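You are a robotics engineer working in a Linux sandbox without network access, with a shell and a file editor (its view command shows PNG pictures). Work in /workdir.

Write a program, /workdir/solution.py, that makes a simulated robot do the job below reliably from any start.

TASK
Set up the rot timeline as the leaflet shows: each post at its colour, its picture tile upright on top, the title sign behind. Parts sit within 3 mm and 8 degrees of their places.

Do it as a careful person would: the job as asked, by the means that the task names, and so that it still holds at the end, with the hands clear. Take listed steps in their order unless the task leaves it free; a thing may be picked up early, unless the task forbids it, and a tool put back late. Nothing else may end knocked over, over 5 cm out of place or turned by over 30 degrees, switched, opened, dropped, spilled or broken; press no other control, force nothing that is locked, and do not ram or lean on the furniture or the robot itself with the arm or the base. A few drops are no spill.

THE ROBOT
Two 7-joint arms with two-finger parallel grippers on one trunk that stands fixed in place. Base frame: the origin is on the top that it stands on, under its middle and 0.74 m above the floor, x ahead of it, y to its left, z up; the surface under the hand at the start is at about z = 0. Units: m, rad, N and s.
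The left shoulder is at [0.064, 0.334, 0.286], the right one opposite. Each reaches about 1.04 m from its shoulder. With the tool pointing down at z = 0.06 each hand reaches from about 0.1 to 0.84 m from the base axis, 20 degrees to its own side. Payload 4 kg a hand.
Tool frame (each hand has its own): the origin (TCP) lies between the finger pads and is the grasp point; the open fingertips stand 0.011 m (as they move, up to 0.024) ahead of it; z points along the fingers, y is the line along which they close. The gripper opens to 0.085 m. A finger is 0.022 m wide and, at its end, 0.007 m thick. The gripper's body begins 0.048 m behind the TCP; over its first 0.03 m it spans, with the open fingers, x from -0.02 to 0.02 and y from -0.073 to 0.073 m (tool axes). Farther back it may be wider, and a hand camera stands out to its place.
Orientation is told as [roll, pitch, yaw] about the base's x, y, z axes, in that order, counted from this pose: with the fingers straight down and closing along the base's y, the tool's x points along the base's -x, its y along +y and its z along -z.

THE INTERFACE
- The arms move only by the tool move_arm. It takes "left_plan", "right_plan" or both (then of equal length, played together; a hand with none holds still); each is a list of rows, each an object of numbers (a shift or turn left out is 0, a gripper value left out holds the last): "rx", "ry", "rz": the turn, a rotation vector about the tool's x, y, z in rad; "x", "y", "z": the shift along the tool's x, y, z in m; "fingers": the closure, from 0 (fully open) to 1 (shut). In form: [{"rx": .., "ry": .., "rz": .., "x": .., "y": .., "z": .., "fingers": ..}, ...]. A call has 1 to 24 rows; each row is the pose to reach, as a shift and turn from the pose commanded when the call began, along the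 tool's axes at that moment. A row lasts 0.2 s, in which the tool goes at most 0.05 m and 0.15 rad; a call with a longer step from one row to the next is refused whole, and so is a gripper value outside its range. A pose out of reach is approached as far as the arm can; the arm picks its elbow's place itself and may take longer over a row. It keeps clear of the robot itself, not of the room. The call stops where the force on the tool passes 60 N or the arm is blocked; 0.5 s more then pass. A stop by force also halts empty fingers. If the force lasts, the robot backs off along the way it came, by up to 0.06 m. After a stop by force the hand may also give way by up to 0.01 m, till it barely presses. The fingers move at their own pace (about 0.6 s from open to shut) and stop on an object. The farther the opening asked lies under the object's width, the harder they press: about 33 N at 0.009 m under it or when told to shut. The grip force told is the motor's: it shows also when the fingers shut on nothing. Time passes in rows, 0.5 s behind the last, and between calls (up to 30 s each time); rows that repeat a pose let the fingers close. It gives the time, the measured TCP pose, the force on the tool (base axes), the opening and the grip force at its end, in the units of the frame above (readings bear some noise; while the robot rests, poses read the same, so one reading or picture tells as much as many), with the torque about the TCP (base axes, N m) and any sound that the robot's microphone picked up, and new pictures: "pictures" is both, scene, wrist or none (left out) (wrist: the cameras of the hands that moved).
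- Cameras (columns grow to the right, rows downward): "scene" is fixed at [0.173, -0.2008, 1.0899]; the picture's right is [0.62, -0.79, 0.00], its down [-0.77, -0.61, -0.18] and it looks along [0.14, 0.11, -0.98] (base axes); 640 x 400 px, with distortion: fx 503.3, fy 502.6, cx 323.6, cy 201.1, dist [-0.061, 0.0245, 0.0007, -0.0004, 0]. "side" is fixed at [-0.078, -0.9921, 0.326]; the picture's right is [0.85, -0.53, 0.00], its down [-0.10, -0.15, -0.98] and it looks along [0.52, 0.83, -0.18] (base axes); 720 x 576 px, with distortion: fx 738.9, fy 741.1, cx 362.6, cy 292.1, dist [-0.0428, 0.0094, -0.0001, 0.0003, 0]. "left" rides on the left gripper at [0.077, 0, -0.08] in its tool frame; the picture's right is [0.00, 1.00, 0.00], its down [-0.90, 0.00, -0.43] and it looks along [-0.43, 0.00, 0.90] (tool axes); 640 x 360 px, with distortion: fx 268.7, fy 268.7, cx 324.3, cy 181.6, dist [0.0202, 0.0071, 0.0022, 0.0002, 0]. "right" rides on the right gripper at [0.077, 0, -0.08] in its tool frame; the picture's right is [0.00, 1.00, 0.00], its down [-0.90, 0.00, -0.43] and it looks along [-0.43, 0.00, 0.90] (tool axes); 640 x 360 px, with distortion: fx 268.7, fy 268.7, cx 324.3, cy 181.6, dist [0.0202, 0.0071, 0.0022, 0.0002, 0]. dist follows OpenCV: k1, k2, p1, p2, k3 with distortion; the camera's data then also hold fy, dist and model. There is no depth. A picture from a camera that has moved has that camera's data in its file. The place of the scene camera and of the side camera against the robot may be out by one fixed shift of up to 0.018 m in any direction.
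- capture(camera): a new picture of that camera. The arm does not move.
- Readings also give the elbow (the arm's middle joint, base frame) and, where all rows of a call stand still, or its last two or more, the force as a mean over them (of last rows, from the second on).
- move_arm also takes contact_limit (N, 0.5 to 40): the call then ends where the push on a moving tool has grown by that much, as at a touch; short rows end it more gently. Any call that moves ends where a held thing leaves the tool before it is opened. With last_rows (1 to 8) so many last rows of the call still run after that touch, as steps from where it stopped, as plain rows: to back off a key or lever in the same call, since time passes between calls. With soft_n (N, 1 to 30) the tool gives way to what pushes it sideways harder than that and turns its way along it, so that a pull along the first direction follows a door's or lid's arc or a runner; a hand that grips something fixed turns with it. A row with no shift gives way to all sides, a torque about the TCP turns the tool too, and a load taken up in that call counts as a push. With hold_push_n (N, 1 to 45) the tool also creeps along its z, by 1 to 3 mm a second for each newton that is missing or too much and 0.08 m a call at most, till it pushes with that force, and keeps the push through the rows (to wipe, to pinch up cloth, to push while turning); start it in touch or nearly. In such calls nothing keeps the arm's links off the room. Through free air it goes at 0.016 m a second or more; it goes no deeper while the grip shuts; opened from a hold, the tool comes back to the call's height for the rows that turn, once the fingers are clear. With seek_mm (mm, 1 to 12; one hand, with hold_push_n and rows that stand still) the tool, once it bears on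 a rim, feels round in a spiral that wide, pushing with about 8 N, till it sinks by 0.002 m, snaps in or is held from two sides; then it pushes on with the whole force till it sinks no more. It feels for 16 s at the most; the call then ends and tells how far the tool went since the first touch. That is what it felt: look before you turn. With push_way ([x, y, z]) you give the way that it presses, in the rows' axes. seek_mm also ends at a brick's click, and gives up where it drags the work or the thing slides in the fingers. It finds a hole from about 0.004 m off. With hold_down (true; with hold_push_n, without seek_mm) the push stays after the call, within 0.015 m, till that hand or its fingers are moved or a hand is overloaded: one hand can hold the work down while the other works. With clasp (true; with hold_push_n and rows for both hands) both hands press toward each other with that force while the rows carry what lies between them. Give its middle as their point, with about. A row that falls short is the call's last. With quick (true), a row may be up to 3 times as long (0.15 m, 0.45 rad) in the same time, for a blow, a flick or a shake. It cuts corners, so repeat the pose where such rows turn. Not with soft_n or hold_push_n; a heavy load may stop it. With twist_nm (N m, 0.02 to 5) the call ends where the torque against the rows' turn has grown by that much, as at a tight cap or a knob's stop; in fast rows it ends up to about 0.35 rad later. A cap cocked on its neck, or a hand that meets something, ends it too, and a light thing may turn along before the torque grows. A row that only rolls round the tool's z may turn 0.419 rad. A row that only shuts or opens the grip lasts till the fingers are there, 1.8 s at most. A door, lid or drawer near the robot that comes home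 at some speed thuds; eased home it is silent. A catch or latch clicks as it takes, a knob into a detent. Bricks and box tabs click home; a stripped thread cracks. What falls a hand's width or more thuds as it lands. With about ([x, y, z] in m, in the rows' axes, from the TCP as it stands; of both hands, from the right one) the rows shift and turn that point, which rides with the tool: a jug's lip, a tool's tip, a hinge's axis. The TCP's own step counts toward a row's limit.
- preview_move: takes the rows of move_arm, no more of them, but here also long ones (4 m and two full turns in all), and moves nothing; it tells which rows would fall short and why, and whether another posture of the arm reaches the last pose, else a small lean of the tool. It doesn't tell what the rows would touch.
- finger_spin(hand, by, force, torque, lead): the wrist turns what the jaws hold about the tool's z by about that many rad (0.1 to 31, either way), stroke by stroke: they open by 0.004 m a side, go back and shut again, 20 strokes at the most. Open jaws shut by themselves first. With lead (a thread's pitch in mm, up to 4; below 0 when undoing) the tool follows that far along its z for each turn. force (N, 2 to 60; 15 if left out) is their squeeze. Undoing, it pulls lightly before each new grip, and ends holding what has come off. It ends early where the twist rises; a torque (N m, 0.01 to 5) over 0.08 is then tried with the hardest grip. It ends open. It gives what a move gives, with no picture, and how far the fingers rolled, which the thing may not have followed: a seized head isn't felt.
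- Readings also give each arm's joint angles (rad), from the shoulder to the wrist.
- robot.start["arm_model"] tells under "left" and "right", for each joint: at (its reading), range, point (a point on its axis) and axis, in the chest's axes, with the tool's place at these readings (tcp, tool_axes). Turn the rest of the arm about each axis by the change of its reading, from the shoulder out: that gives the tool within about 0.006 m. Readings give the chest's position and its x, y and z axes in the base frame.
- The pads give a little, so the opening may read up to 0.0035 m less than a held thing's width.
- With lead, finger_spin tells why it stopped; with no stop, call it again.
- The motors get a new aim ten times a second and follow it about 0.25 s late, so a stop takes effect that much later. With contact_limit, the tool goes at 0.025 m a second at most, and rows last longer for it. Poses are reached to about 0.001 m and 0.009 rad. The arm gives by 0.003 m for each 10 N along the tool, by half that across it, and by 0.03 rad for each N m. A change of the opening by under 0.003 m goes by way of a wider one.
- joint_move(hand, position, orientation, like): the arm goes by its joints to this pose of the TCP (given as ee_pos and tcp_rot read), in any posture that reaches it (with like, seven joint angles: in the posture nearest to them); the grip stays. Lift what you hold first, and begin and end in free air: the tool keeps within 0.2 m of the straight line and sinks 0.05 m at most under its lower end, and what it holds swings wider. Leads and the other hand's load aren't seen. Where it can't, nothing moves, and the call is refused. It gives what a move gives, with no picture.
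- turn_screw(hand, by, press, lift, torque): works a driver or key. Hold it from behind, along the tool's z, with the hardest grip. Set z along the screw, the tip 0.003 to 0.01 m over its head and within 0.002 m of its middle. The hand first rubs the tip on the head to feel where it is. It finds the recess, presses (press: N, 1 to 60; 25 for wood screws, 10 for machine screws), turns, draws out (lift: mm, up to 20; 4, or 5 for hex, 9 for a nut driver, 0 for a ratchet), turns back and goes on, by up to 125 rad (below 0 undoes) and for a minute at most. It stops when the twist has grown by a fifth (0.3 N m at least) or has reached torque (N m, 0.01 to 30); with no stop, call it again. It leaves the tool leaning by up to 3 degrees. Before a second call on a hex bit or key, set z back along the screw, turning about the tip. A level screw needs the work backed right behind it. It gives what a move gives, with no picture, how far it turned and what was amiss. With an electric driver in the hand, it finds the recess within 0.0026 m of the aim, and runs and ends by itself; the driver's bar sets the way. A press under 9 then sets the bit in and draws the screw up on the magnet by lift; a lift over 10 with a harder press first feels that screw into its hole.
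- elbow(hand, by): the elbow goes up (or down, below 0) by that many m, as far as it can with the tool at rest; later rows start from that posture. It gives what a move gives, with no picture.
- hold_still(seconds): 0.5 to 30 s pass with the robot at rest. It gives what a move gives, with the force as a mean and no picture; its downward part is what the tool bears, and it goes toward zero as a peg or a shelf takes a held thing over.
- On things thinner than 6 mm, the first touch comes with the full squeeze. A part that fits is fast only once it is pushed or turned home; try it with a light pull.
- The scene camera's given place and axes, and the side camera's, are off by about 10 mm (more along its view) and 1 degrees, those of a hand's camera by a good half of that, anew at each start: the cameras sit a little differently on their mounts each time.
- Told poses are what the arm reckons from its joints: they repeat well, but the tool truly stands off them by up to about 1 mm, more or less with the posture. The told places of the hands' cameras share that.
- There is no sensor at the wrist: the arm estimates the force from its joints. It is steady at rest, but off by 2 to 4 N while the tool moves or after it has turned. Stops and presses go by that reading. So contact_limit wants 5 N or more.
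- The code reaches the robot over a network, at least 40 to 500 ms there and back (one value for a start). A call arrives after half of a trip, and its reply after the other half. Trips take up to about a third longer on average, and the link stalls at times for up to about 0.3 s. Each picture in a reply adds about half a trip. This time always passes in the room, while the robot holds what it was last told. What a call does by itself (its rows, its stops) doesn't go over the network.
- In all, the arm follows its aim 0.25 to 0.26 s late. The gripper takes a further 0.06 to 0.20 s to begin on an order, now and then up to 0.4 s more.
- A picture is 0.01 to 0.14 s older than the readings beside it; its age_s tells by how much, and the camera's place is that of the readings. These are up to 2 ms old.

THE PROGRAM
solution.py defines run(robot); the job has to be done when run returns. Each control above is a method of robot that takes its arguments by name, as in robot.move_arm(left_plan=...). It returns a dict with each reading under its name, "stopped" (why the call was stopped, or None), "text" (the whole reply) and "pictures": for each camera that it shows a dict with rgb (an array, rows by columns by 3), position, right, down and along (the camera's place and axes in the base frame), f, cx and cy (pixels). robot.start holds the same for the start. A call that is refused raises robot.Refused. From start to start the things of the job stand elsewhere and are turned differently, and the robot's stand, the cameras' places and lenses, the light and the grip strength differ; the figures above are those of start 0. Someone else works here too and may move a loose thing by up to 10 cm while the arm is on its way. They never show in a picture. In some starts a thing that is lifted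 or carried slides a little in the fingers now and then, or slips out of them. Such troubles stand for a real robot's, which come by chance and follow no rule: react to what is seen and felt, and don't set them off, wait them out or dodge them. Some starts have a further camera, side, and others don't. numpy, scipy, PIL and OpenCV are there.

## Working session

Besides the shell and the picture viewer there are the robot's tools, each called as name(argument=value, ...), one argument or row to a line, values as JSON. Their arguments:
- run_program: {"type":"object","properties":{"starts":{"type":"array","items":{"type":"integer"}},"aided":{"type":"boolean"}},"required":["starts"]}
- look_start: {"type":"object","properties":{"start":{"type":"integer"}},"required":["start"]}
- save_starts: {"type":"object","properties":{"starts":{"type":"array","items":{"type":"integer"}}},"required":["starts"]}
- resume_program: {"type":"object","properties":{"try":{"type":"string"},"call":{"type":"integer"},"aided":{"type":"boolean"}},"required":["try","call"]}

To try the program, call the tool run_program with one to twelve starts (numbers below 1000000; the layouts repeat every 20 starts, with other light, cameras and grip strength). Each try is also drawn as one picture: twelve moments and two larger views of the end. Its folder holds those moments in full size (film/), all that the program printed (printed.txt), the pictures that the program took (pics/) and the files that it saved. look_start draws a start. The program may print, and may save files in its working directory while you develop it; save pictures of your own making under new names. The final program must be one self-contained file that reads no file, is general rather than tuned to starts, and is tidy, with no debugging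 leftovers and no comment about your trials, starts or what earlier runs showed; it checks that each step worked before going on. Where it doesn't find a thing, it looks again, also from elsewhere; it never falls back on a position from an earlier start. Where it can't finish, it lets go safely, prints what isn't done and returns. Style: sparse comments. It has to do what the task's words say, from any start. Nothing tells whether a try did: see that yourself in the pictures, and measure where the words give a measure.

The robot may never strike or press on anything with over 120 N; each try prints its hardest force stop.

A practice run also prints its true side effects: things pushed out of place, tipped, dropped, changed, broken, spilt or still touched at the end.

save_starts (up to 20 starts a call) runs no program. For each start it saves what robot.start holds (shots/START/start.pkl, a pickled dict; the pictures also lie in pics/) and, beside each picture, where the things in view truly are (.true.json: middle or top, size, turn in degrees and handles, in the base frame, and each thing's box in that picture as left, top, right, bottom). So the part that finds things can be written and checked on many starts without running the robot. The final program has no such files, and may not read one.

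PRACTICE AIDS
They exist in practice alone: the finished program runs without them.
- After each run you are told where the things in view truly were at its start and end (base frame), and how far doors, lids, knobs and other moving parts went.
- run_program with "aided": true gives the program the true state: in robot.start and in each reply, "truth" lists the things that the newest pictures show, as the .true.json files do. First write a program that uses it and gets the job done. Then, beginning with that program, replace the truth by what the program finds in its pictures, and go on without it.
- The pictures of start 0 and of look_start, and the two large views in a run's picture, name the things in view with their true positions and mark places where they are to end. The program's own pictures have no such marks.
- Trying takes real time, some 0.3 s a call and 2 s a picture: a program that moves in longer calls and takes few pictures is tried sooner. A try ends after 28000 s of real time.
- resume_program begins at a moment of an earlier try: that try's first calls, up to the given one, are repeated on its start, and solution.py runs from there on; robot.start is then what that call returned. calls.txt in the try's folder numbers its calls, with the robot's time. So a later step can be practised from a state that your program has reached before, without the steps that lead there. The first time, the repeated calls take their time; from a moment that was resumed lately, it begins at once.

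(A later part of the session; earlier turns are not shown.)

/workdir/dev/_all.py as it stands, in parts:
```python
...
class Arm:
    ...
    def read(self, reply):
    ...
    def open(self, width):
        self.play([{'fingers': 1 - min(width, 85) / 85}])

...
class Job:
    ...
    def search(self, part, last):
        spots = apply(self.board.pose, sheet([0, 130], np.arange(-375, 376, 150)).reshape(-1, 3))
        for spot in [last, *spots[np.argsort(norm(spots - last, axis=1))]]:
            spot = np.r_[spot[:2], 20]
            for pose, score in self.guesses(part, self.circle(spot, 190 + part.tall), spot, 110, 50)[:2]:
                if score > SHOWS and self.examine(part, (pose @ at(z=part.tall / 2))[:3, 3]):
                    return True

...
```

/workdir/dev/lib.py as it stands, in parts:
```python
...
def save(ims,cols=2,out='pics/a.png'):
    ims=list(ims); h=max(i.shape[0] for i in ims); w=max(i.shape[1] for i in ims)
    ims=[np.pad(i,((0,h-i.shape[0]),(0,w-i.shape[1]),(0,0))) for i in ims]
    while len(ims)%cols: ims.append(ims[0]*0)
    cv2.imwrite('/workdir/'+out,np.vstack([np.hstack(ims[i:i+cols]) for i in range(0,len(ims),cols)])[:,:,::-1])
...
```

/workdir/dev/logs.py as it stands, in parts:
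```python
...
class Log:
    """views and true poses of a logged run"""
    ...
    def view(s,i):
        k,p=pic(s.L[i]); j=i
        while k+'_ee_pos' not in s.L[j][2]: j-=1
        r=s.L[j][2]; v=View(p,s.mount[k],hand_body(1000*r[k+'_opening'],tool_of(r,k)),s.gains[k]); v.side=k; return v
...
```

View /workdir/start0/pics/000_scene.png

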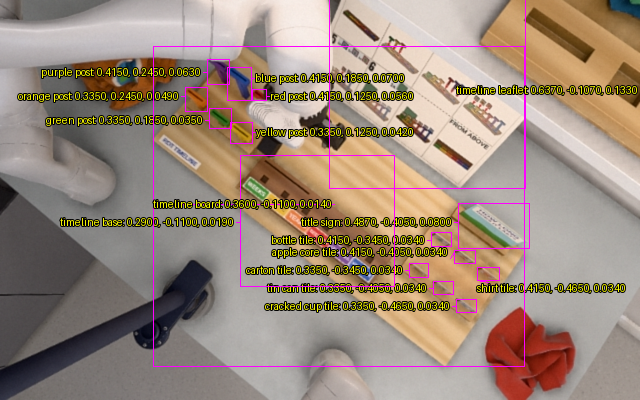

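```bash
cd /workdir && cat dev/lib.py dev/logs.py dev/fake.py && ls runs runs/011_start6 runs/011_start6/film
```

```text
import glob,pickle,sys,os
_src=''.join(open(f).read() for f in sorted(glob.glob('/workdir/src/*.py')))
open('/workdir/dev/_all.py','w').write(_src)
exec(compile(_src,'/workdir/dev/_all.py','exec'))
np.set_printoptions(precision=2,suppress=True,linewidth=160)
def tool_of(r,side):
    T=frame(1000*np.array(r[side+'_ee_pos']),Rotation.from_euler('xyz',r[side+'_tcp_rot']).as_rotvec())
    return T@spun(y=np.pi)
def draw(v,bodies,others=(),s=2,all_=False):
    im=cv2.resize(np.clip(v.image,0,255).astype(np.uint8),None,fx=s,fy=s,interpolation=cv2.INTER_CUBIC)
    for b in bodies:
        if not len(b.points): P=apply(b.pose,next(outline(b.boxes,1.5))); ok=np.ones(len(P),bool)&(apply(inv(v.pose),P)[:,2]>5)
        else: P=apply(b.pose,b.points); ok=v.sees(P,[*bodies,*others])
        for u in v.project(P[ok]):
            if abs(u).max()<3000: cv2.circle(im,tuple(np.rint(((u+0.5)*s-0.5)*16).astype(int).tolist()),12,(0,255,255),-1,cv2.LINE_AA,4)
    return im
def save(ims,cols=2,out='pics/a.png'):
    ims=list(ims); h=max(i.shape[0] for i in ims); w=max(i.shape[1] for i in ims)
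    ims=[np.pad(i,((0,h-i.shape[0]),(0,w-i.shape[1]),(0,0))) for i in ims]
    while len(ims)%cols: ims.append(ims[0]*0)
    cv2.imwrite('/workdir/'+out,np.vstack([np.hstack(ims[i:i+cols]) for i in range(0,len(ims),cols)])[:,:,::-1])
def ortho(v,T,ra,rb,res,ax=(0,1)):
    A,B=np.meshgrid(np.arange(*ra,res),np.arange(*rb,res)); P=np.zeros(A.shape+(3,)); P[...,ax[0]]=A; P[...,ax[1]]=B
    return v.sample(v.project(apply(T,P)))
from lib import *
def load(run):
    out=[]
    with open(f'/workdir/runs/{run}/log.pkl','rb') as f:
        while True:
            try: out.append(pickle.load(f))
            except Exception: break
    return out
def pic(rec):
    (k,p),=[(k,p) for k,p in rec[2]['pictures'].items()][:1]
    return k,{**p,'rgb':cv2.imdecode(p['rgb'],1)}
import re
TIL=['apple core','carton','shirt','tin can','bottle','cracked cup']
def tname(p): return TIL[p.index]+' tile' if p.kind=='tile' else p.name
class Log:
    """views and true poses of a logged run"""
    def __init__(s,run):
        s.L=load(run); s.txt=open(f'/workdir/runs/{run}/debug.txt').read(); s.mount={}; s.base={}; s.gains={}
        for m in re.finditer(r'\[(\d+) \d+\] mount \[(.*?)\] \[(.*?)\] base \[(.*?)\] (\S+)',s.txt):
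            i=int(m[1]); k,p=pic(s.L[i]); f=lambda t:np.array(t.split(),float)
            s.mount[k]=frame(f(m[2]),f(m[3])*DEG); s.base[k]=at(*f(m[4]))@spun(z=float(m[5])*DEG); s.gains[k]=balance(View(p,s.mount[k]),s.base[k])
    def view(s,i):
        k,p=pic(s.L[i]); j=i
        while k+'_ee_pos' not in s.L[j][2]: j-=1
        r=s.L[j][2]; v=View(p,s.mount[k],hand_body(1000*r[k+'_opening'],tool_of(r,k)),s.gains[k]); v.side=k; return v
    def truth(s,i): return {t['name']:t for t in s.L[i][2].get('truth') or []}
    def caps(s): return [i for i,r in enumerate(s.L) if r[0]=='capture' and r[1]['camera']!='scene']
"""crude kinematic stand-in for logic tests"""
from lib import *
CAM=axes([0,1,0],[-.9022,0,-.4313],[-.4313,0,.9022],[77,0,-80])
WOOD=(215,175,115)
def holed(x,y,lx,ly,lo,hi,hx,hy,hw,hl,d):
    a,b=np.array(block(x,y,lx,ly,lo,hi)); c,e=np.array(block(hx,hy,hw,hl,hi-d,hi))
    return [[a,[b[0],b[1],c[2]]],[a,[c[0],b[1],hi]],[[e[0],a[1],lo],b],[a,[b[0],c[1],hi]],[[a[0],e[1],lo],b]]
class Refused(Exception): pass
class Fake:
    Refused=Refused
    def __init__(s,seed,drop=None,out=sys.stdout,yaw=0):
        s.g=g=np.random.default_rng(seed); s.out=out; s.n=0; s.t=0; s.truth={}; s.drop=drop or {}; s.hits=[]
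        s.K=K=at(g.choice([240,290]),g.choice([-110,-60,-10,40,90]))@spun(z=yaw*DEG)
        s.parts=[Part('post',i) for i in range(6)]+[Part('tile',i) for i in range(6)]+[Part('sign')]
        for p,site in zip(s.parts,[POST_SITES[k] for k in(1,0,2,3,5,4)]+[TILE_SITES[k] for k in(4,0,5,1,3,2)]+[SIGN_SITE]):
            p.pose=K@at(*site); p.solid=Body(holed(0,0,14,48,p.tall-16,p.tall,0,0,4,41,10)+[block(0,0,14,14,0,p.tall-16)] if p.kind=='post' else p.boxes)
        s.board=Body(TABLE+BOARD,K); s.base=Body(BASE,K); s.leaf=Body(LEAFLET[:1],K)
        b=[]
        for y in STATIONS: b+=holed(-10,y,66,56,8,30,0,y,15,15,14)
        s.solid=Body(b+holed(33,0,20,350,8,30,33,105,4,121,14)+TABLE+BOARD[:1]+[block(x,y,120,180,0,11) for x,y in((85,295),(85,-295))],K); s.racks=Body(BOARD[1:],K)
        s.T={'left':pointing(0,375,-22,280),'right':pointing(0,205,-637,331)}; s.w={'left':85,'right':85}; s.held={'left':None,'right':None}; s.run={'left':0,'right':0}
        s.mount={k:frame(g.normal(size=3)*[3,3,6],g.normal(size=3)*.5*DEG) for k in s.T}; s.start=s.reply()
    def reply(s,stopped=None):
        s.n+=1; s.t+=1; r={'stopped':stopped,'text':'','time_s':s.t}
        for k,T in s.T.items(): r.update({k+'_ee_pos':(T[:3,3]/1000).round(4),k+'_tcp_rot':Rotation.from_matrix((T@DOWN)[:3,:3]).as_euler('xyz').round(3),k+'_opening':s.w[k]/1000,k+'_joint angles':[0]*7,k+'_force':[0,0,0],k+'_elbow':[.06,.33 if k=='left' else -.33,.7]})
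        return r
    def elbow(s,**k): return s.reply()
    def hold_still(s,**k): return s.reply()
    def joint_move(s,hand,position,orientation,like): s.T[hand]=frame(1000*np.array(position),Rotation.from_euler('xyz',orientation).as_rotvec())@DOWN; return s.reply()
    def touch(s,k,T):
        o='left' if k=='right' else 'right'; h=s.held[k]; H=hand_body(s.w[k]); ob=[]
        for p in s.parts:
            p.solid.pose=p.pose; p.solid.name=p.name
            if not(h and p is h[0]) and norm(p.pose[:3,3]-T[:3,3])<330: ob.append(p.solid)
        oh=hand_body(s.w[o],s.T[o]); oh.name='other hand'
        for b in ob+[s.solid,s.racks,oh]:
            if H.gap(b,T)[0]<-.05: return 'hand/'+getattr(b,'name','ground')
        if h:
            for b in ob+[s.solid]:
                if h[0].solid.gap(b,T@h[1])[0]<-.3: return 'part/'+getattr(b,'name','ground')
    def fall(s,p,wild=0):
        c=p.point(p.tall/2); up=p.pose[:3,2]
        if not wild and up[2]>.99 and p.solid.gap(s.solid,at(z=-3)@p.pose)[0]<0 or not wild and any(up[2]>.99 and p.solid.gap(q.solid,at(z=-3)@p.pose)[0]<0 for q in s.parts[:6] if q is not p): return
        for _ in range(500):
            yaw=s.g.uniform(-np.pi,np.pi) if wild else np.arctan2(up[1],up[0]); u=s.g.random()
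            P=at(*(c[:2]+s.g.normal(size=2)*(35 if wild else 3+_/5)),60)@spun(z=yaw)@spun(y=0 if wild and p.kind=='post' and u<.15 else np.pi/2)@at(z=-p.tall/2)
            if wild and s.g.random()<.5: P=P@spun(z=np.pi)
            pts=apply(P,p.points); h=np.maximum(s.board.height(pts[:,:2]),s.base.height(pts[:,:2]))
            if np.mean(h==h.max())<.65: continue
            P[2,3]+=h.max()-pts[:,2].min()+.2
            if all(p.gap(q,P)[0]>0 for q in s.parts if q is not p) and p.gap(s.leaf,P)[0]>0: p.pose=P; print('FAKE fell',p.name,(inv(s.K)@P@at(z=p.tall/2))[:3,3],P[:3,2],file=s.out); return
    def fingers(s,k,w):
        T=s.T[k]; h=s.held[k]
        if h:
            if w>s.w[k]+1:
                s.held[k]=None; s.w[k]=w
                if not any(x and x[0] is h[0] for x in s.held.values()): s.fall(h[0])
            return
        if w<s.w[k]:
            for p in s.parts:
                G=inv(T)@p.pose; tip=fingertips(14); P=apply(G,np.vstack([sheet(np.arange(a[0],b[0]+.1,(b[0]-a[0])/2),np.linspace(a[1],b[1],20)).reshape(-1,3)+[0,0,z] for a,b in p.boxes for z in np.linspace(a[2],b[2],25)]))
                P=P[(abs(P[:,0])<11)&(P[:,2]<fingertips(min(s.w[k],40 if p.kind=='tile' and abs(G[1,0])<.5 else 14)))&(P[:,2]>-14)&(abs(P[:,1])<s.w[k]/2+.1)]
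                if len(P)>3 and np.ptp(P[:,1])>w:
                    j=abs(G[1,:3]).argmax(); R=frame(turn=Rotation.align_vectors([[0,np.sign(G[1,j]),0]],[G[:3,j]])[0].as_rotvec()); c=P.mean(0)
                    P=apply(at(*c)@R@at(*-c),P); G=at(y=-(P[:,1].max()+P[:,1].min())/2)@at(*c)@R@at(*-c)@G
                    s.held[k]=(p,G); p.pose=T@G; s.w[k]=np.ptp(P[:,1]); s.run[k]=0; return
        s.w[k]=w
    def move_arm(s,left_plan=None,right_plan=None,contact_limit=None):
        k='left' if left_plan else 'right'; rows=left_plan or right_plan; T0=s.T[k]; last=np.eye(4); assert len(rows)<=24
        for r in rows:
            D=frame([1000*r.get(a,0) for a in'xyz'],[r.get(a,0) for a in('rx','ry','rz')]); d=inv(last)@D; last=D
            assert norm(d[:3,3])<=50 and norm(turn_of(d))<=.15,d
            if 'fingers' in r: s.fingers(k,85*(1-r['fingers']))
            n=int(norm(d[:3,3])/(.4 if contact_limit else 12))+1
            for _ in range(n):
                T=s.T[k]@frame(d[:3,3]/n,turn_of(d)/n) if _<n-1 else T0@D; hit=norm(d-np.eye(4))>1e-6 and s.touch(k,T)
                if hit and T[2,3]<s.T[k][2,3]+1e-3 or hit and 'ground' not in hit:
                    if not contact_limit or 'hand/' in hit and 'ground' not in hit: s.hits.append((s.n,hit)); print('FAKE HIT',hit,file=s.out)
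                    return s.reply('force')
                s.run[k]+=norm((T-s.T[k])[:3,3]); s.T[k]=T; h=s.held[k]
                if h:
                    h[0].pose=T@h[1]
                    if s.drop.get(h[0].name) and s.run[k]>s.drop[h[0].name][0]:
                        s.drop[h[0].name].pop(0); s.held[k]=None; s.w[k]=0; s.fall(h[0],1); return s.reply('the held thing left the tool')
        return s.reply()
    def paint(s,b,i,P,ax):
        c=np.zeros(P.shape,np.float32); x,y,z=P.T; ins=lambda m:(abs(x-(m[0][0]+m[1][0])/2)<(m[1][0]-m[0][0])/2)&(abs(y-(m[0][1]+m[1][1])/2)<(m[1][1]-m[0][1])/2)&(ax==2)
        if b is s.board: c[:]=(150,152,150) if i==0 else WOOD; c*=(1+.04*np.sin(x/4))[:,None]
        elif b is s.leaf: c[:]=(220,215,205)
        elif b is s.base:
            c[:]=BROWN
            for m,ink in zip([block(-28,0,27,336,0,0)]+BASE_MARKS,[(225,215,200)]+[(55,30,12)]*6+list(PAINTS)+[(55,30,12)]): c[ins(m)]=ink
        elif not isinstance(b,Part): c[:]=20
        elif b.kind=='post': c[:]=PAINTS[b.index]; c[ins(block(0,0,4,41,0,0))&(z>b.tall-1)]*=.35
        else:
            c[:]=(215,210,195); f=ax==0; y=y*np.sign(x)
            if b.kind=='sign': c[f]=(120,180,190); c[f&(z<42)]=(50,130,40); c[f&(z>88)&(z<130)&(abs(y)<55)]=(225,220,215)
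            else: c[f]=PAINTS[b.index]; c[f&(abs(y)<16.5)&(abs(z-20)<16.5)]=(225,220,220); c[f&(abs(y-1)<(31-z)/2.5)&(z>11)]=(90,150,160)
        return c
    def capture(s,camera):
        s.n+=1
        if camera=='scene': told=axes([.62,-.79,0],[-.77,-.61,-.18],[.14,.11,-.98],[173,-201,1090]); T=told@frame([5,-8,6],[.01,0,.01]); f,W,H=503,640,400
        else: told=s.T[camera]@CAM; T=told@s.mount[camera]; f,W,H=268.7,640,360
        u,v=np.meshgrid(np.arange(2*W)/2-.25,np.arange(2*H)/2-.25); D=np.float32(np.dstack([(u-W/2)/f,(v-H/2)/f,0*u+1])); im=np.full(D.shape,120,np.float32); Z=np.full(u.shape,1e9,np.float32)
        hands=[Body(hand_body(s.w[k]).boxes[[0,1,2,4,5,6] if k==camera else slice(None)],s.T[k]) for k in s.T]
        for b in [s.board,s.base,s.leaf]+s.parts+hands:
            M=inv(b.pose)@T
            for i,(box,c) in enumerate(zip(b.boxes,b.corners())):
                q=apply(inv(M),c)
                if q[:,2].max()<1: continue
                if q[:,2].min()<1: sl=np.s_[:,:]
                else:
                    p=2*(q[:,:2]/q[:,2:]*f+[W/2,H/2]); a=np.clip(p.min(0)-2,0,[2*W,2*H]).astype(int); e=np.clip(p.max(0)+3,0,[2*W,2*H]).astype(int); sl=np.s_[a[1]:e[1],a[0]:e[0]]
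                if q[:,2].min()<1 and b in hands or not D[sl].size: continue
                d=np.moveaxis(D[sl]@np.float32(M[:3,:3].T)+np.float32(1e-7),-1,0); t0=np.float32(box[0]-M[:3,3])[:,None,None]/d; t1=np.float32(box[1]-M[:3,3])[:,None,None]/d; lo=np.minimum(t0,t1); t=lo.max(0); ok=(t<np.maximum(t0,t1).min(0))&(t>0)&(t<Z[sl])
                if not ok.any(): continue
                ax=lo[:,ok].argmax(0); P=M[:3,3]+(d[:,ok]*t[ok]).T; shade=.62+.38*abs(b.pose[2,:3])+.08*abs(b.pose[0,:3])
                im[sl][ok]=s.paint(b,i,P,ax)*shade[ax][:,None]; Z[sl][ok]=t[ok]
        im=cv2.GaussianBlur(cv2.resize(im,(W,H),interpolation=cv2.INTER_AREA),(0,0),.7)+s.g.normal(0,2.5,(H,W,3))
        s.last=np.uint8(im.clip(0,255)); s.truth={(['apple core','carton','shirt','tin can','bottle','cracked cup'][p.index]+' tile' if p.kind=='tile' else p.name):{'centre':p.point(p.tall/2)/1000} for p in s.parts}
        return {'pictures':{camera:dict(rgb=s.last,position=told[:3,3]/1000,right=told[:3,0],down=told[:3,1],along=told[:3,2],f=f,cx=W/2,cy=H/2)}}
    def score(s):
        bad=[]
        for p in s.parts:
            t=s.K@(at(0,STATIONS[p.index],16) if p.kind=='post' else at(33,105,16) if p.kind=='sign' else at(0,STATIONS[p.index],54+14*p.index))
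            if norm((p.pose-t)[:3,3])>3 or p.pose[2,2]<.99: bad.append(p.name)
        return bad
def play(seed,drop=None,only=None,yaw=0):
    G={}; exec(compile(lib_src+open('/workdir/dev/harness.py').read(),'/workdir/dev/_all.py','exec'),G)
    F=Fake(seed,drop,open(f'/tmp/fake{seed}.txt','w'),yaw)
    if only:
        def experiment(robot):
            job=G['Job'](robot); job.begin()
            for p in job.parts:
                if p.name in only: print(p.name,job.set_up(p))
        G['experiment']=experiment
    G['run'](F); print('seed',seed,F.K[:2,3],'bad',[b for b in F.score() if not only or b in only],'hits',F.hits); return F
import lib; lib_src=lib._src
if __name__=='__main__':
    F=play(int(sys.argv[1]),*map(eval,sys.argv[2:])); save([F.last],1)
runs:
002_start1
003_start0
004_start1
005_start1
006_start1
007_start11
007_start2
007_start3
007_start4
007_start5
007_start9
008_start3
009_start1
009_start11
009_start3
009_start8
010_start0
010_start10
010_start2
010_start4
010_start6
010_start7
011_start0
011_start1
011_start12
011_start14
011_start2
011_start5
011_start6
011_start9

runs/011_start6:
calls.txt
debug.txt
film
film.png
log.pkl
pics
printed.txt
solution.py

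runs/011_start6/film:
00_0s.png
01_43s.png
02_115s.png
03_172s.png
04_380s.png
05_594s.png
06_794s.png
07_959s.png
08_1255s.png
09_1483s.png
10_1859s.png
11_2047s.png
```

```bash
cd /workdir && python3 - <<'E'
import re,glob,collections,numpy as np
Q=collections.defaultdict(list)
for f in sorted(glob.glob('runs/01[01]_*/debug.txt')):
    L=open(f).read().split('\n')
    for i,l in enumerate(L):
        if '== insert' in l:
            kind=l.split()[-1]; al=[]
            for m in L[i+1:i+40]:
                if '==' in m or 'sunk' in m: break
                if 'align' in m: al.append(m)
            if len(al)>=2:
                q=[float(re.search(r'q (\S+)',a)[1]) for a in al[:2]]
                Q[kind].append(q)
                if kind=='sign' : print(f[5:16],al[0][:170],'|',al[1][al[1].index('q'):][:70])
for k,v in Q.items():
    v=np.array(v); print(k,len(v),'held',np.sort(v[:,0])[:14],np.median(v[:,0]),'\n   seat',np.sort(v[:,1])[:14],np.median(v[:,1]))
E
grep -h "slipped" runs/0*/printed.txt | sort | uniq -c; grep -l "slipped" runs/0*/printed.txt
```

```text
011_start0/ [59 115]    align title sign q 0.84 [ 0.11 -0.42  0.06] [0.15 0.03 0.06] true d=[-0.31  0.21  0.11] yaw -90.0 tilt 0 | q 0.81 [-1.07  0.32 -0.22] [0.01 0.   0.14] 
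011_start0/ [85 153]    align title sign q 0.75 [ 0.12 -0.33  0.04] [ 0.02 -0.02  0.08] true d=[ 0.01  0.81 -0.4 ] yaw -90.0 tilt 0 | q 0.79 [-0.07  0.08 -0.2 ] [0.   0.   0.03] 
011_start0/ [106 185]    align title sign q 0.56 [ 0.75 -0.44  0.07] [ 0.11 -0.48 -0.07] true d=[-0.92  1.21 -0.47] yaw -90.0 tilt 1 | q 0.80 [-0.72 -0.03 -0.09] [0.  0.  0.2] 
011_start0/ [129 218]    align title sign q 0.72 [ 0.4   0.04 -0.  ] [ 0.   -0.14 -0.03] true d=[-0.33 -0.25 -1.62] yaw -90.0 tilt 1 | q 0.79 [-0.01 -0.03 -0.14] [ 0.    0.   -0.02] 
011_start0/ [150 251]    align title sign q 0.78 [ 0.14  0.15 -0.01] [ 0.07 -0.01  0.05] true d=[-0.46 -0.11 -1.43] yaw -90.0 tilt 0 | q 0.81 [-0.05  0.02 -0.08] [-0.  0. -0.] 
011_start0/ [171 281]    align title sign q 0.64 [ 0.46  0.57 -0.03] [ 0.44 -0.29 -0.07] true d=[ 0.08 -1.   -1.03] yaw -89.0 tilt 1 | q 0.78 [ 0.17 -0.23  0.11] [-0.01  0.   -0.02] 
011_start0/ [199 323]    align title sign q 0.60 [0.63 0.23 0.01] [ 0.47 -0.24 -0.03] true d=[-0.42 -0.48  0.59] yaw -90.0 tilt 1 | q 0.80 [-0.01 -0.14  0.12] [-0.01  0.    0.08] 
011_start0/ [237 377]    align title sign q 0.90 [ 0.23 -0.17  0.01] [-0.08  0.17  0.02] true d=[-0.24 -0.02 -0.57] yaw -89.0 tilt 0 | q 0.80 [-0.2 -0.1  0. ] [ 0.    0.   -0.04] 
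011_start0/ [258 409]    align title sign q 0.59 [ 0.72 -0.02  0.01] [-0.01 -0.46 -0.1 ] true d=[-0.71  0.23 -0.97] yaw -90.0 tilt 0 | q 0.80 [ 0.08  0.03 -0.08] [-0.    0.   -0.03] 
011_start0/ [278 438]    align title sign q 0.76 [ 0.24 -0.25  0.03] [0.05 0.02 0.04] true d=[ 0.03  0.4  -0.94] yaw -90.0 tilt 1 | q 0.79 [ 0.01 -0.18 -0.07] [ 0.    0.   -0.02] 
011_start0/ [299 469]    align title sign q 0.56 [ 0.28  0.09 -0.  ] [ 0.07 -0.26 -0.04] true d=[-1.09 -0.37 -0.99] yaw -90.0 tilt 1 | q 0.81 [-0.06  0.16 -0.05] [-0.    0.    0.01] 
011_start0/ [322 502]    align title sign q 0.82 [ 0.16  0.06 -0.01] [0.02 0.02 0.07] true d=[-0.37 -0.17 -2.53] yaw -90.0 tilt 1 | q 0.79 [-0.23 -0.11 -0.12] [0. 0. 0.] 
011_start5/ [59 98]    align title sign q 0.78 [-0.2   0.06 -0.02] [ 0.07 -0.09 -0.02] true d=[-0.2   0.72 -5.13] yaw -91.0 tilt 0 | q 0.77 [ 0.15 -0.59 -0.11] [-0.01  0.   -0.09] 
011_start5/ [80 125]    align title sign q 1.00 [ 0.19 -0.64  0.06] [ 0.19 -0.14 -0.01] true d=[-0.23 -0.43 -5.17] yaw -90.0 tilt 1 | q 0.80 [ 0.23 -0.38 -0.26] [ 0.    0.   -0.07] 
011_start5/ [103 156]    align title sign q 0.77 [ 0.2   0.29 -0.03] [ 0.29 -0.16 -0.06] true d=[ 0.12 -2.9  -3.91] yaw -90.0 tilt 1 | q 0.77 [ 0.05 -0.03  0.05] [-0.01  0.    0.02] 
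011_start5/ [127 187]    align title sign q 0.82 [ 0.06  0.28 -0.03] [ 0.25 -0.11  0.  ] true d=[ 0.03 -3.72 -5.81] yaw -90.0 tilt 0 | q 0.80 [ 0.08 -1.16 -0.02] [-0.01  0.   -0.03] 
011_start6/ [623 1186]    align title sign q 0.82 [-0.34 -0.13  0.01] [-0.15  0.28  0.14] true d=[-0.39  0.63 -0.22] yaw -90.0 tilt 0 | q 0.57 [ 2.37 -0.25 -0.22] [-0.   -0.    0.16] 
post 69 held [0.6  0.61 0.65 0.66 0.67 0.67 0.69 0.7  0.71 0.72 0.72 0.72 0.74 0.75] 0.84 
   seat [0.65 0.65 0.66 0.67 0.67 0.67 0.68 0.69 0.69 0.69 0.7  0.7  0.7  0.71] 0.78
tile 51 held [0.38 0.49 0.51 0.51 0.54 0.56 0.57 0.61 0.61 0.64 0.65 0.67 0.7  0.7 ] 0.76 
   seat [0.18 0.19 0.2  0.2  0.21 0.21 0.21 0.22 0.23 0.23 0.24 0.24 0.24 0.26] 0.32
sign 17 held [0.56 0.56 0.59 0.6  0.64 0.72 0.75 0.76 0.77 0.78 0.78 0.82 0.82 0.82] 0.77 
   seat [0.57 0.77 0.77 0.78 0.79 0.79 0.79 0.79 0.8  0.8  0.8  0.8  0.8  0.8 ] 0.8
      1     raise Trouble(f'the {part.name} slipped out')
      1 <run_path>.Trouble: the yellow tile slipped out
      5 the green tile slipped out
      1 the orange post slipped out
      2 the red post slipped out
      3 the yellow tile slipped out
runs/010_start10/printed.txt
runs/010_start4/printed.txt
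runs/011_start1/printed.txt
runs/011_start12/printed.txt
runs/011_start14/printed.txt
runs/011_start9/printed.txt
```

```bash
cd /workdir/dev && python3 - <<'E'
from logs import *
L=Log('011_start0')
idx=[int(m[1]) for m in re.finditer(r'\[(\d+) \d+\] == insert \w+ title sign',L.txt)]
caps=L.caps()
i=min(c for c in caps if c>idx[0]); j=min(c for c in caps if c>i)
print(i,j)
ims=[np.uint8(L.view(k).image.clip(0,255)) for k in (i,j)]
save(ims,1)
E
```

```text
59 76
```

View /workdir/pics/a.png

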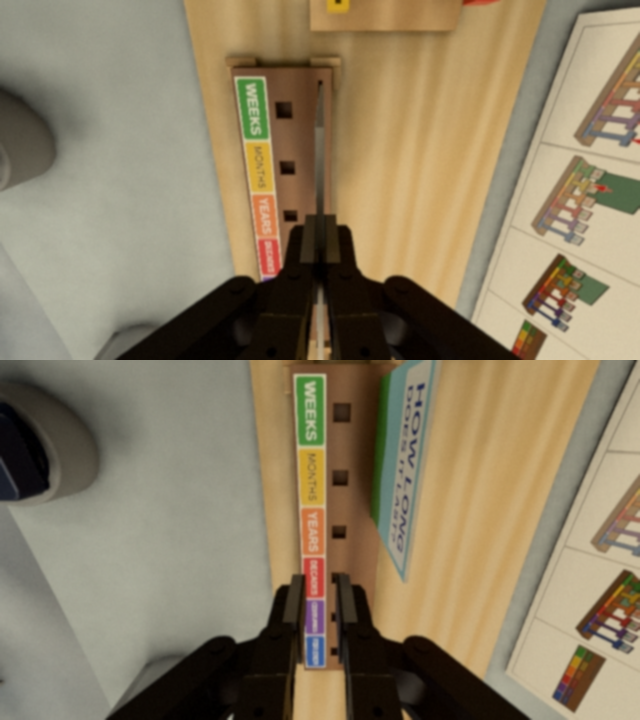

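```bash
cd /workdir && python3 - <<'E'
import re,glob,collections,numpy as np
Q=collections.defaultdict(list)
for f in sorted(glob.glob('runs/011_*/debug.txt')):
    L=open(f).read().split('\n')
    for i,l in enumerate(L):
        if '== insert' in l:
            kind=l.split()[-1]; al=[]
            for m in L[i+1:i+40]:
                if '==' in m or 'sunk' in m: break
                if 'align' in m: al.append(m)
            if len(al)>=2:
                q=[float(re.search(r'q (\S+)',a)[1]) for a in al[:2]]
                Q[kind].append(q)
for k,v in Q.items():
    v=np.array(v); print(k,len(v),'held',np.sort(v[:,0])[:14],np.median(v[:,0]),'\n   seat',np.sort(v[:,1])[:14],np.median(v[:,1]))
E
for f in runs/01[01]_*/debug.txt; do grep -B4 "slipped" $f | cut -c1-150 | sed "s|^|${f:5:11} |"; done | head -90
```

```text
sign 17 held [0.56 0.56 0.59 0.6  0.64 0.72 0.75 0.76 0.77 0.78 0.78 0.82 0.82 0.82] 0.77 
   seat [0.57 0.77 0.77 0.78 0.79 0.79 0.79 0.79 0.8  0.8  0.8  0.8  0.8  0.8 ] 0.8
post 34 held [0.6  0.66 0.67 0.7  0.72 0.74 0.76 0.77 0.78 0.79 0.79 0.8  0.8  0.8 ] 0.835 
   seat [0.67 0.67 0.68 0.69 0.7  0.7  0.72 0.72 0.75 0.77 0.77 0.77 0.77 0.77] 0.785
tile 35 held [0.38 0.49 0.51 0.56 0.57 0.61 0.65 0.67 0.7  0.71 0.71 0.71 0.71 0.72] 0.76 
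   seat [0.18 0.19 0.2  0.2  0.21 0.21 0.21 0.22 0.23 0.23 0.24 0.24 0.24 0.26] 0.27
010_start10 [124 183]       open l 0 -> 14.0
010_start10 [125 184]       go l [415.6 273.8 128.6] err [ 0.   0.4 -0.3] [-0. -0.  0.]  q [0.2 0.4 0.  2.1 0.  0.7 1.4] w 14.0
010_start10 [125 184] == insert left red post
010_start10 [126 186]       go l [376.  274.3 128.3] err [-0.   0.  -0.2] [-1.  4. -4.]  q [ 0.2  0.3 -0.   2.2  0.   0.7  1.4] w 14.0
010_start10 [127 188] TROUBLE the red post slipped out
010_start4/ [253 406]       go r [ 334.9 -245.3   95.5] err [-0.5  0.2  0.5] [ 3.  5. -1.]  q [ 0.1  0.3 -0.2  2.3  0.1  0.5  1.1] w 18.8
010_start4/ [254 409]       go r [ 335.  -245.1   58.5] err [ 0.5  0.1 -0.3] [ 5. -3.  8.]  q [ 0.2  0.5 -0.1  2.4  0.2  0.3  1.1] w 18.8
010_start4/ [255 410]       go r [ 335.  -245.1   55.5] err [-0.  -0.1 -0.3] [-5.  3. -1.]  q [ 0.2  0.5 -0.1  2.3  0.2  0.3  1.1] w 18.8
010_start4/ [256 411]       open r 0 -> 2.9
010_start4/ [257 412] TROUBLE the yellow tile slipped out
011_start1/ [195 332] TROUBLE no clear way for the left hand
011_start1/ [196 334]       go l [332.2 150.6 115.6] err [ 0.5 -0.7 -0.1] [-0. -0. -0.]  q [ 0.2  0.4 -0.5  2.2  0.2  0.6  0.7] w 13.2
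011_start1/ [196 334] == lay_down left
011_start1/ [196 334] TROUBLE no clear way for the left hand
011_start1/ [197 335] TROUBLE the red post slipped out
011_start12 [367 707]       open r 0 -> 39.9
011_start12 [368 709]       go r [381.1 -22.4  55.5] err [-0.2  0.4 -1.1] [-1.  0. -0.]  q [ 0.6  0.7 -0.3  1.8  0.3  0.8  0.5] w 39.9
011_start12 [368 709] == hand_over right
011_start12 [369 710]       go r [380.9 -22.  121. ] err [ 0.4 -0.7  0.1] [-2.  3. -0.]  q [ 0.6  0.6 -0.3  1.7  0.3  0.9  0.6] w 39.9
011_start12 [370 714] TROUBLE the green tile slipped out
011_start12 --
011_start12 [481 950]    align green post q 0.27 [4.25 1.94 0.02] [ 0.02 -0.05  1.21] true d=[-22.66   4.58   0.03] yaw -90.0 tilt 0
011_start12 [481 950] TROUBLE the seat of the green tile is not where it was
011_start12 [482 952]       go r [258.6  82.8 150.4] err [ 0.  -0.2  0.7] [ 0.  0. -0.]  q [ 1.1  0.5 -0.   1.7  0.   0.9  0.4] w 2.6
011_start12 [482 952] == lay_down right
011_start12 [483 956] TROUBLE the green tile slipped out
011_start12 --
011_start12 [517 1028]       open r 0 -> 39.9
011_start12 [518 1030]       go r [368.2   8.   55.7] err [-0.1  0.2 -1.3] [-0. -0. -0.]  q [ 0.5  0.8 -0.5  1.7  0.5  0.8  0.5] w 39.9
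011_start12 [518 1030] == hand_over right
011_start12 [519 1031]       go r [368.1   8.2 121.2] err [-0.1 -0.7  0.1] [ 1. -2. -2.]  q [ 0.5  0.7 -0.6  1.7  0.5  1.   0.5] w 39.9
011_start12 [520 1035] TROUBLE the green tile slipped out
011_start12 --
011_start12 [568 1133]       go r [384.4 -92.1 220. ] err [-0.5  0.5  0.5] [-3. -2. -1.]  q [-0.1  0.3 -0.2  2.2 -1.   0.9 -0.9] w 54.1
011_start12 [570 1140]       go r [ 290. -570.  220.] err [0.4 0.5 0.1] [ 0.  3. -0.]  q [-0.8  0.2 -0.   2.   0.   1.   2.4] w 54.1
011_start12 [570 1140] == insert left green tile
011_start12 [571 1145]       go l [365.7 -18.2 120.9] err [-0.7  0.1  0. ] [ 6. -2.  1.]  q [ 0.8  0.6 -0.   1.7  0.   0.9  0.7] w 2.6
011_start12 [572 1147] TROUBLE the green tile slipped out
011_start12 --
011_start12 [751 1508]       go l [381.6 -14.2  27.5] err [ 0.2 -0.8  3.6] [-0. -2. -3.] touch q [ 0.6  0.8 -0.4  1.7  0.5  0.8  1.9] w 47.9
011_start12 [752 1510]       open l 0 -> 39.9
011_start12 [753 1511]       go l [381.4 -14.7  56. ] err [ 0.1  0.3 -0.3] [ 2. -2.  0.]  q [ 0.6  0.8 -0.5  1.7  0.5  0.8  1.9] w 39.9
011_start12 [753 1511] == hand_over left
011_start12 [754 1513] TROUBLE the yellow tile slipped out
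011_start14 [499 1048]        elbow right
011_start14 [501 1052]       open l 19 -> 18.8
011_start14 [502 1057]       go l [436.2  28.8 219.4] err [ 0.3 -0.8 -0.7] [ 5.  3. -2.]  q [-0.   0.5 -0.3  1.9 -0.9  0.8  0.4] w 18.8
011_start14 [503 1058]       go l [436.2  28.8 162.5] err [ 0.4  0.8 -0. ] [-8.  1. -2.]  q [-0.1  0.6 -0.4  2.  -1.   0.7  0.6] w 18.8
011_start14 [504 1059] TROUBLE the yellow tile slipped out
011_start9/ [96 138]       go l [285.1 345.  131.4] err [ 0.3 -0.9 -0.3] [ 4. -7. -1.]  q [ 0.1  0.1  0.2  2.4 -0.   0.6  1.7] w 30.0
011_start9/ [97 140]       go l [285.2 345.4  92.6] err [-0.4  0.7  0.6] [-3.  1.  6.]  q [ 0.1  0.3  0.2  2.5 -0.1  0.4  1.8] w 30.0
011_start9/ [98 141]       go l [285.2 345.4  89.6] err [0.4 0.  0.4] [-3. -0. -3.]  q [ 0.1  0.3  0.2  2.5 -0.1  0.4  1.8] w 30.0
011_start9/ [99 143]       open l 0 -> 14.0
011_start9/ [100 144] TROUBLE the orange post slipped out
011_start9/ --
011_start9/ [485 872]       go l [387.6  62.  220. ] err [ 0.  -0.5  0.4] [ 0.  2. -4.]  q [ 0.1  0.3 -0.   2.1 -1.1  0.9 -0.9] w 54.0
011_start9/ [487 879]       go l [290. 570. 220.] err [-0.7 -0.3 -0.2] [ 2. -4.  1.]  q [-0.6  0.2  0.2  2.  -0.   1.   2.4] w 54.0
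011_start9/ [487 879] == insert right green tile
011_start9/ [488 884]       go r [367.2 -11.1 121.4] err [ 0.6 -1.4 -1.2] [-2. -5.  2.]  q [ 0.9  0.5  0.1  1.8 -0.   0.8  0.8] w 2.0
011_start9/ [489 885] TROUBLE the green tile slipped out
```

```bash
cd /workdir && for s in 2 6 9 14; do grep -A8 "== insert .* tile" runs/011_start$s/debug.txt | grep -E "align|sunk|TROUBLE" | cut -c1-150 | head -14; done; diff <(sed -n '/def aim/,/def lower/p' runs/011_start6/solution.py) <(sed -n '/def aim/,/def lower/p' src/d_job.py)
```

```text
[287 503] TROUBLE the green tile was dropped on purpose
[346 614]    align green tile q 0.76 [-0.16 -0.   -0.11] [ 0.01  0.03 -0.  ] true d=[ 0.03 -0.77 -1.04] yaw -89.0 tilt 0
[346 614]    align green post q 0.31 [-2.38  0.    0.24] [ 0.    0.04 -1.25] true d=[-44.21   8.4   -1.78] yaw -90.0 tilt 0
[346 614] TROUBLE the seat of the green tile is not where it was
[407 729]    align green tile q 0.88 [-0.03 -0.63  0.24] [ 0.08  0.15 -0.01] true d=[-0.13  1.55 -0.6 ] yaw -90.0 tilt 0
[407 729]    align green post q 0.28 [-2.77  1.07 -0.  ] [ 0.02  0.04 -0.4 ] true d=[-43.82   7.33  -1.54] yaw -90.0 tilt 0
[407 729] TROUBLE the seat of the green tile is not where it was
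[468 846]    align green tile q 0.88 [-0.44  0.54  0.16] [ 0.01  0.04 -0.02] true d=[-0.05 -1.78  0.36] yaw -90.0 tilt 2
[468 846]    align green post q 0.26 [-2.29 -0.03  0.22] [-0.    0.04 -1.52] true d=[-44.29   8.43  -1.75] yaw -90.0 tilt 0
[468 846] TROUBLE the seat of the green tile is not where it was
[529 962]    align green tile q 0.84 [-0.07 -1.06  0.36] [ 0.02  0.11 -0.  ] true d=[0.08 0.91 0.31] yaw -90.0 tilt 1
[529 962]    align green post q 0.23 [-2.65  0.43 -0.08] [0.01 0.09 0.09] true d=[-43.92   7.97  -1.45] yaw -90.0 tilt 0
[529 962] TROUBLE the seat of the green tile is not where it was
[589 1082]    align green tile q 0.88 [0.04 0.61 0.19] [-0.03 -0.    0.  ] true d=[ 0.46 -1.46  0.68] yaw -90.0 tilt 1
[381 776]    align green tile q 0.76 [ 0.28 -0.38  0.22] [ 0.06  0.16 -0.01] true d=[ 0.21  1.34 -0.62] yaw -90.0 tilt 0
[381 776]    align green post q 1.00 [ 1.33 -0.59  0.16] [ 0.04 -0.01 -0.1 ] true d=[ 0.08  0.52 -1.09] yaw -90.0 tilt 0
[406 814]    align yellow tile q 0.67 [ 0.21 -0.28  0.08] [-0.04  0.05  0.  ] true d=[-0.21  0.5  -0.7 ] yaw -90.0 tilt 1
[406 814]    align yellow post q 0.90 [-0.03  0.23  0.06] [-0.   -0.01 -0.14] true d=[ 0.41  0.85 -0.87] yaw -90.0 tilt 0
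[431 851] TROUBLE the orange tile was dropped on purpose
[469 928]    align orange tile q 0.78 [-0.17  0.65 -0.49] [0.04 0.14 0.01] true d=[-0.21  0.09 -0.33] yaw -90.0 tilt 0
[469 928]    align orange post q 1.00 [ 1.34 -0.1  -0.21] [ 0.01 -0.01 -0.17] true d=[-0.22  0.4  -0.81] yaw -90.0 tilt 0
[491 960] TROUBLE the red tile was dropped on purpose
[544 1064]    align red tile q 0.49 [-1.02  0.63  0.35] [ 0.04  0.01 -0.02] true d=[ 1.23 -0.47  0.96] yaw -90.0 tilt 1
[544 1064]    align red post q 0.96 [0.24 0.04 0.06] [ 0.02 -0.01 -0.09] true d=[ 1.12  0.62 -0.93] yaw -89.0 tilt 0
[573 1110]    align purple tile q 0.98 [ 0.69  0.3  -0.22] [-0.08  0.03 -0.03] true d=[-0.04  1.   -0.61] yaw -89.0 tilt 1
[573 1110]    align purple post q 0.97 [ 1.86  0.13 -0.08] [ 0.06  0.   -0.09] true d=[-0.3   0.55 -1.2 ] yaw -89.0 tilt 0
[598 1148]    align blue tile q 0.82 [ 0.62 -0.76  0.18] [-0.17  0.14 -0.03] true d=[ 0.11  1.1  -0.3 ] yaw -90.0 tilt 0
[598 1148]    align blue post q 0.99 [ 0.06 -0.22 -0.32] [ 0.02 -0.01 -0.04] true d=[ 0.24  0.27 -0.78] yaw 90.0 tilt 0
[329 579] TROUBLE the green tile was dropped on purpose
[374 656]    align green tile q 0.78 [-0.04 -0.33  0.12] [0.02 0.09 0.  ] true d=[ 0.06 -0.68 -1.07] yaw -91.0 tilt 1
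[374 656]    align green post q 0.31 [ 3.89  1.78 -0.02] [ 0.03 -0.05  0.41] true d=[-21.87  -1.15  -1.58] yaw -90.0 tilt 0
[374 656] TROUBLE the seat of the green tile is not where it was
[434 772]    align green tile q 0.72 [0.61 0.69 0.21] [-0.    0.17  0.02] true d=[ 0.1  -0.35  0.02] yaw -91.0 tilt 0
[434 772]    align green post q 0.24 [-3.38 -1.54 -0.11] [-0.03 -0.01 -0.59] true d=[-14.56   2.14  -1.41] yaw -90.0 tilt 0
[434 772] TROUBLE the seat of the green tile is not where it was
[489 885] TROUBLE the green tile slipped out
[526 952]    align green tile q 0.65 [-0.16 -0.22 -0.02] [-0.01  0.12  0.01] true d=[ 0.38 -0.38 -1.57] yaw -90.0 tilt 1
[526 952]    align green post q 0.28 [ 3.65  1.84 -0.01] [ 0.03 -0.04  0.54] true d=[-21.63  -1.21  -1.59] yaw -90.0 tilt 0
[526 952] TROUBLE the seat of the green tile is not where it was
[585 1066]    align green tile q 0.71 [0.74 0.67 0.19] [ 0.05  0.25 -0.01] true d=[-0.23 -0.19 -0.18] yaw -90.0 tilt 0
[585 1066]    align green post q 0.32 [ 4.05 -1.81  0.11] [-0.01 -0.03  0.54] true d=[-22.     2.46  -1.7 ] yaw -90.0 tilt 0
[585 1066] TROUBLE the seat of the green tile is not where it was
[379 811]    align green tile q 0.70 [ 0.1   0.24 -0.03] [ 0.11  0.07 -0.01] true d=[-0.85  0.77 -0.49] yaw -90.0 tilt 1
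[379 811]    align green post q 1.00 [-0.43  0.51  0.19] [-0.05 -0.03 -0.07] true d=[-0.72  0.29 -0.94] yaw -90.0 tilt 0
[403 849] TROUBLE the yellow tile was dropped on purpose
[458 957]    align yellow tile q 0.81 [ 0.4   0.1  -0.05] [-0.08 -0.   -0.02] true d=[-0.57  0.73 -0.15] yaw -92.0 tilt 1
[458 957]    align yellow post q 0.27 [-2.25 -0.94  0.13] [-0.01 -0.    1.27] true d=[-13.32   2.35  -0.42] yaw -90.0 tilt 0
[458 957] TROUBLE the seat of the yellow tile is not where it was
[596 1253]    align yellow tile q 0.74 [ 0.82  0.23 -0.01] [ 0.07 -0.01  0.05] true d=[-1.19  0.12 -0.33] yaw 89.0 tilt 1
[596 1253]    align yellow post q 0.18 [-1.17  0.75  0.04] [ 0.   -0.01  1.08] true d=[-14.45   0.69  -0.33] yaw -90.0 tilt 0
[596 1253] TROUBLE the seat of the yellow tile is not where it was
[652 1375]    align yellow tile q 0.61 [ 0.52 -0.19  0.02] [-0.13 -0.01 -0.02] true d=[-0.17  0.33 -0.64] yaw -92.0 tilt 1
[652 1375]    align yellow post q 0.20 [-2.34 -0.74  0.07] [-0.02 -0.02  0.91] true d=[-13.25   2.15  -0.36] yaw -90.0 tilt 0
[652 1375] TROUBLE the seat of the yellow tile is not where it was
[743 1556]    align orange tile q 0.56 [0.53 0.01 0.  ] [ 0.    0.02 -0.02] true d=[-0.14  1.26  0.52] yaw -91.0 tilt 2
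[743 1556]    align orange post q 0.24 [-0.13  0.07  0.12] [-0.01  0.02  0.87] true d=[-14.82   1.45  -0.29] yaw -90.0 tilt 0
```

```bash
cd /workdir && grep -n "no clear way" runs/011_start1/debug.txt | head -3; grep -B22 -m1 "no clear way" runs/011_start1/debug.txt | cut -c1-170; cat dev/t6.py | head -40
```

```text
333:[194 330] TROUBLE no clear way for the left hand
336:[195 332] TROUBLE no clear way for the left hand
339:[196 334] TROUBLE no clear way for the left hand
[187 299]    align red post q 0.78 [ 0.69 -2.55  0.16] [0.52 1.78 5.32] true d=[-0.76  0.33  0.2 ] yaw -86.0 tilt 88
[187 299]    align red post q 0.78 [-0.   -0.02  0.  ] [-0.    0.02  0.02] true d=[-0.75  0.34  0.21] yaw -86.0 tilt 88
[187 299]    align red post q 0.27 [-0.05 -3.58 -0.65] [ 0.36 -1.97 -2.49] true d=[ 2.22 -0.36 -5.19] yaw -86.0 tilt 88
[187 299]    align red post q 0.28 [-0.04 -0.04  0.  ] [ 0.01  0.01 -0.14] true d=[ 2.23 -0.37 -5.24] yaw -86.0 tilt 88
[187 299]    align red post q 0.78 [1.58 0.03 4.08] [-2.95  1.18  9.28] true d=[-0.75  0.32  0.2 ] yaw -86.0 tilt 88
[187 299]    align red post q 0.78 [ 0.01 -0.01  0.02] [-0.02  0.01  0.02] true d=[-0.75  0.34  0.21] yaw -86.0 tilt 88
[187 299]    align red post q 0.37 [0.56 0.73 0.65] [-0.81 -2.12 22.98] true d=[-1.25  0.95 -1.57] yaw -86.0 tilt 88
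[187 299]    align red post q 0.44 [ 1.47 -0.35 -0.06] [0.69 2.52 4.51] true d=[-0.81  1.05 -0.12] yaw -86.0 tilt 88
[187 299]    align red post q 0.40 [ 2.36 -1.11  1.86] [ -0.33   1.55 -23.06] true d=[  0.2  -14.1    0.56] yaw -86.0 tilt 88
[187 299]    align red post q 0.39 [ 0.01 -0.04 -0.01] [ 0.    0.03 -0.9 ] true d=[  0.16 -14.1    0.56] yaw -86.0 tilt 88
[187 299] examine -> True
[187 299] sits False [ 91.9  195.63 -30.53]
[187 299] == pick red post
[187 299] grip left lay [332.02 150.74  50.62] [ 0.01 -0.05 -1.  ] (14, 30)
[188 320]       open l 30 -> 30.0
[189 324]       go l [331.6 152.9 163.5] err [-0.2 -0.1  0.3] [ 2.  4. -2.]  q [ 0.1  0.3 -0.5  2.1  0.1  0.8  0.8] w 30.0
[190 325]       go l [331.6 152.9  90.6] err [ 0.2  0.3 -0.9] [-3.  2.  2.]  q [ 0.2  0.4 -0.4  2.2  0.3  0.5  0.7] w 30.0
[191 327]       go l [332.  150.9  53.6] err [0.3 0.2 0.1] [6. 3. 2.]  q [ 0.3  0.5 -0.3  2.3  0.4  0.4  0.6] w 30.0
[192 328]       go l [332.  150.7  50.6] err [ 0.2 -0.2  0.6] [-3. -7.  0.]  q [ 0.3  0.5 -0.3  2.3  0.4  0.3  0.6] w 30.0
[193 329]       open l 0 -> 13.9
[194 330]       go l [332.2 150.6  75.1] err [-0.7 -0.4  0.6] [ 0. -2.  0.]  q [ 0.3  0.5 -0.4  2.3  0.3  0.4  0.6] w 13.9
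[194 330] == lay_down left
[194 330] TROUBLE no clear way for the left hand
from logs import *
import time
class R: pass
def world(L,i,side):
    r=R(); r.start=L.L[0][2]; J=Job(r); J.place_kit(L.base[side]); T={}
    for j in L.caps():
        if j<=i: T.update(L.truth(j))
    for p in J.parts:
        t=T.get(tname(p))
        if t and t['tilt']<10: p.pose=at(*(np.array(t['centre'])*1000))@spun(z=(t['yaw']+90)*DEG)@at(z=-p.tall/2)
    return J,T
def err(p,pose,t): return (pose@at(z=p.tall/2))[:3,3]-np.array(t['centre'])*1000
if __name__=='__main__':
  for run in sys.argv[1:]:
    L=Log(run)
    for m in re.finditer(r'\[(\d+) \d+\] TROUBLE the (\w+) (\w+) (was dropped|slipped)',L.txt):
        i=int(m[1]); c=[j for j in L.caps() if j>i][:7]
        if len(c)<7: continue
        V=[L.view(j) for j in c]; J,T=world(L,c[-1],V[0].side); p=next(q for q in J.parts if q.name==m[2]+' '+m[3]); t=T[tname(p)]; p.lost=True
        t0=time.time(); g=J.guesses(p,V[:3],np.array(t['centre'])*1000+[10,-30,0],130,40)
        print(run,p.name,'far',[(round(float(s),2),round(norm(err(p,P,t)))) for P,s in g[:4]],round(time.time()-t0))
        g=J.guesses(p,V[3:],np.array(t['centre'])*1000+[3,3,0],15+p.tall/3,20); out=[]
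        for p.pose,s in g[:5]:
            align(V[3:],p,J.around(p),2,4,(0,0,p.tall/2)); q=align(V[3:],p,J.around(p),1,2,(0,0,p.tall/2)); out.append((round(float(s),2),round(float(q),2),round(float(norm(err(p,p.pose,t))),1)))
        print('     near',out)
```

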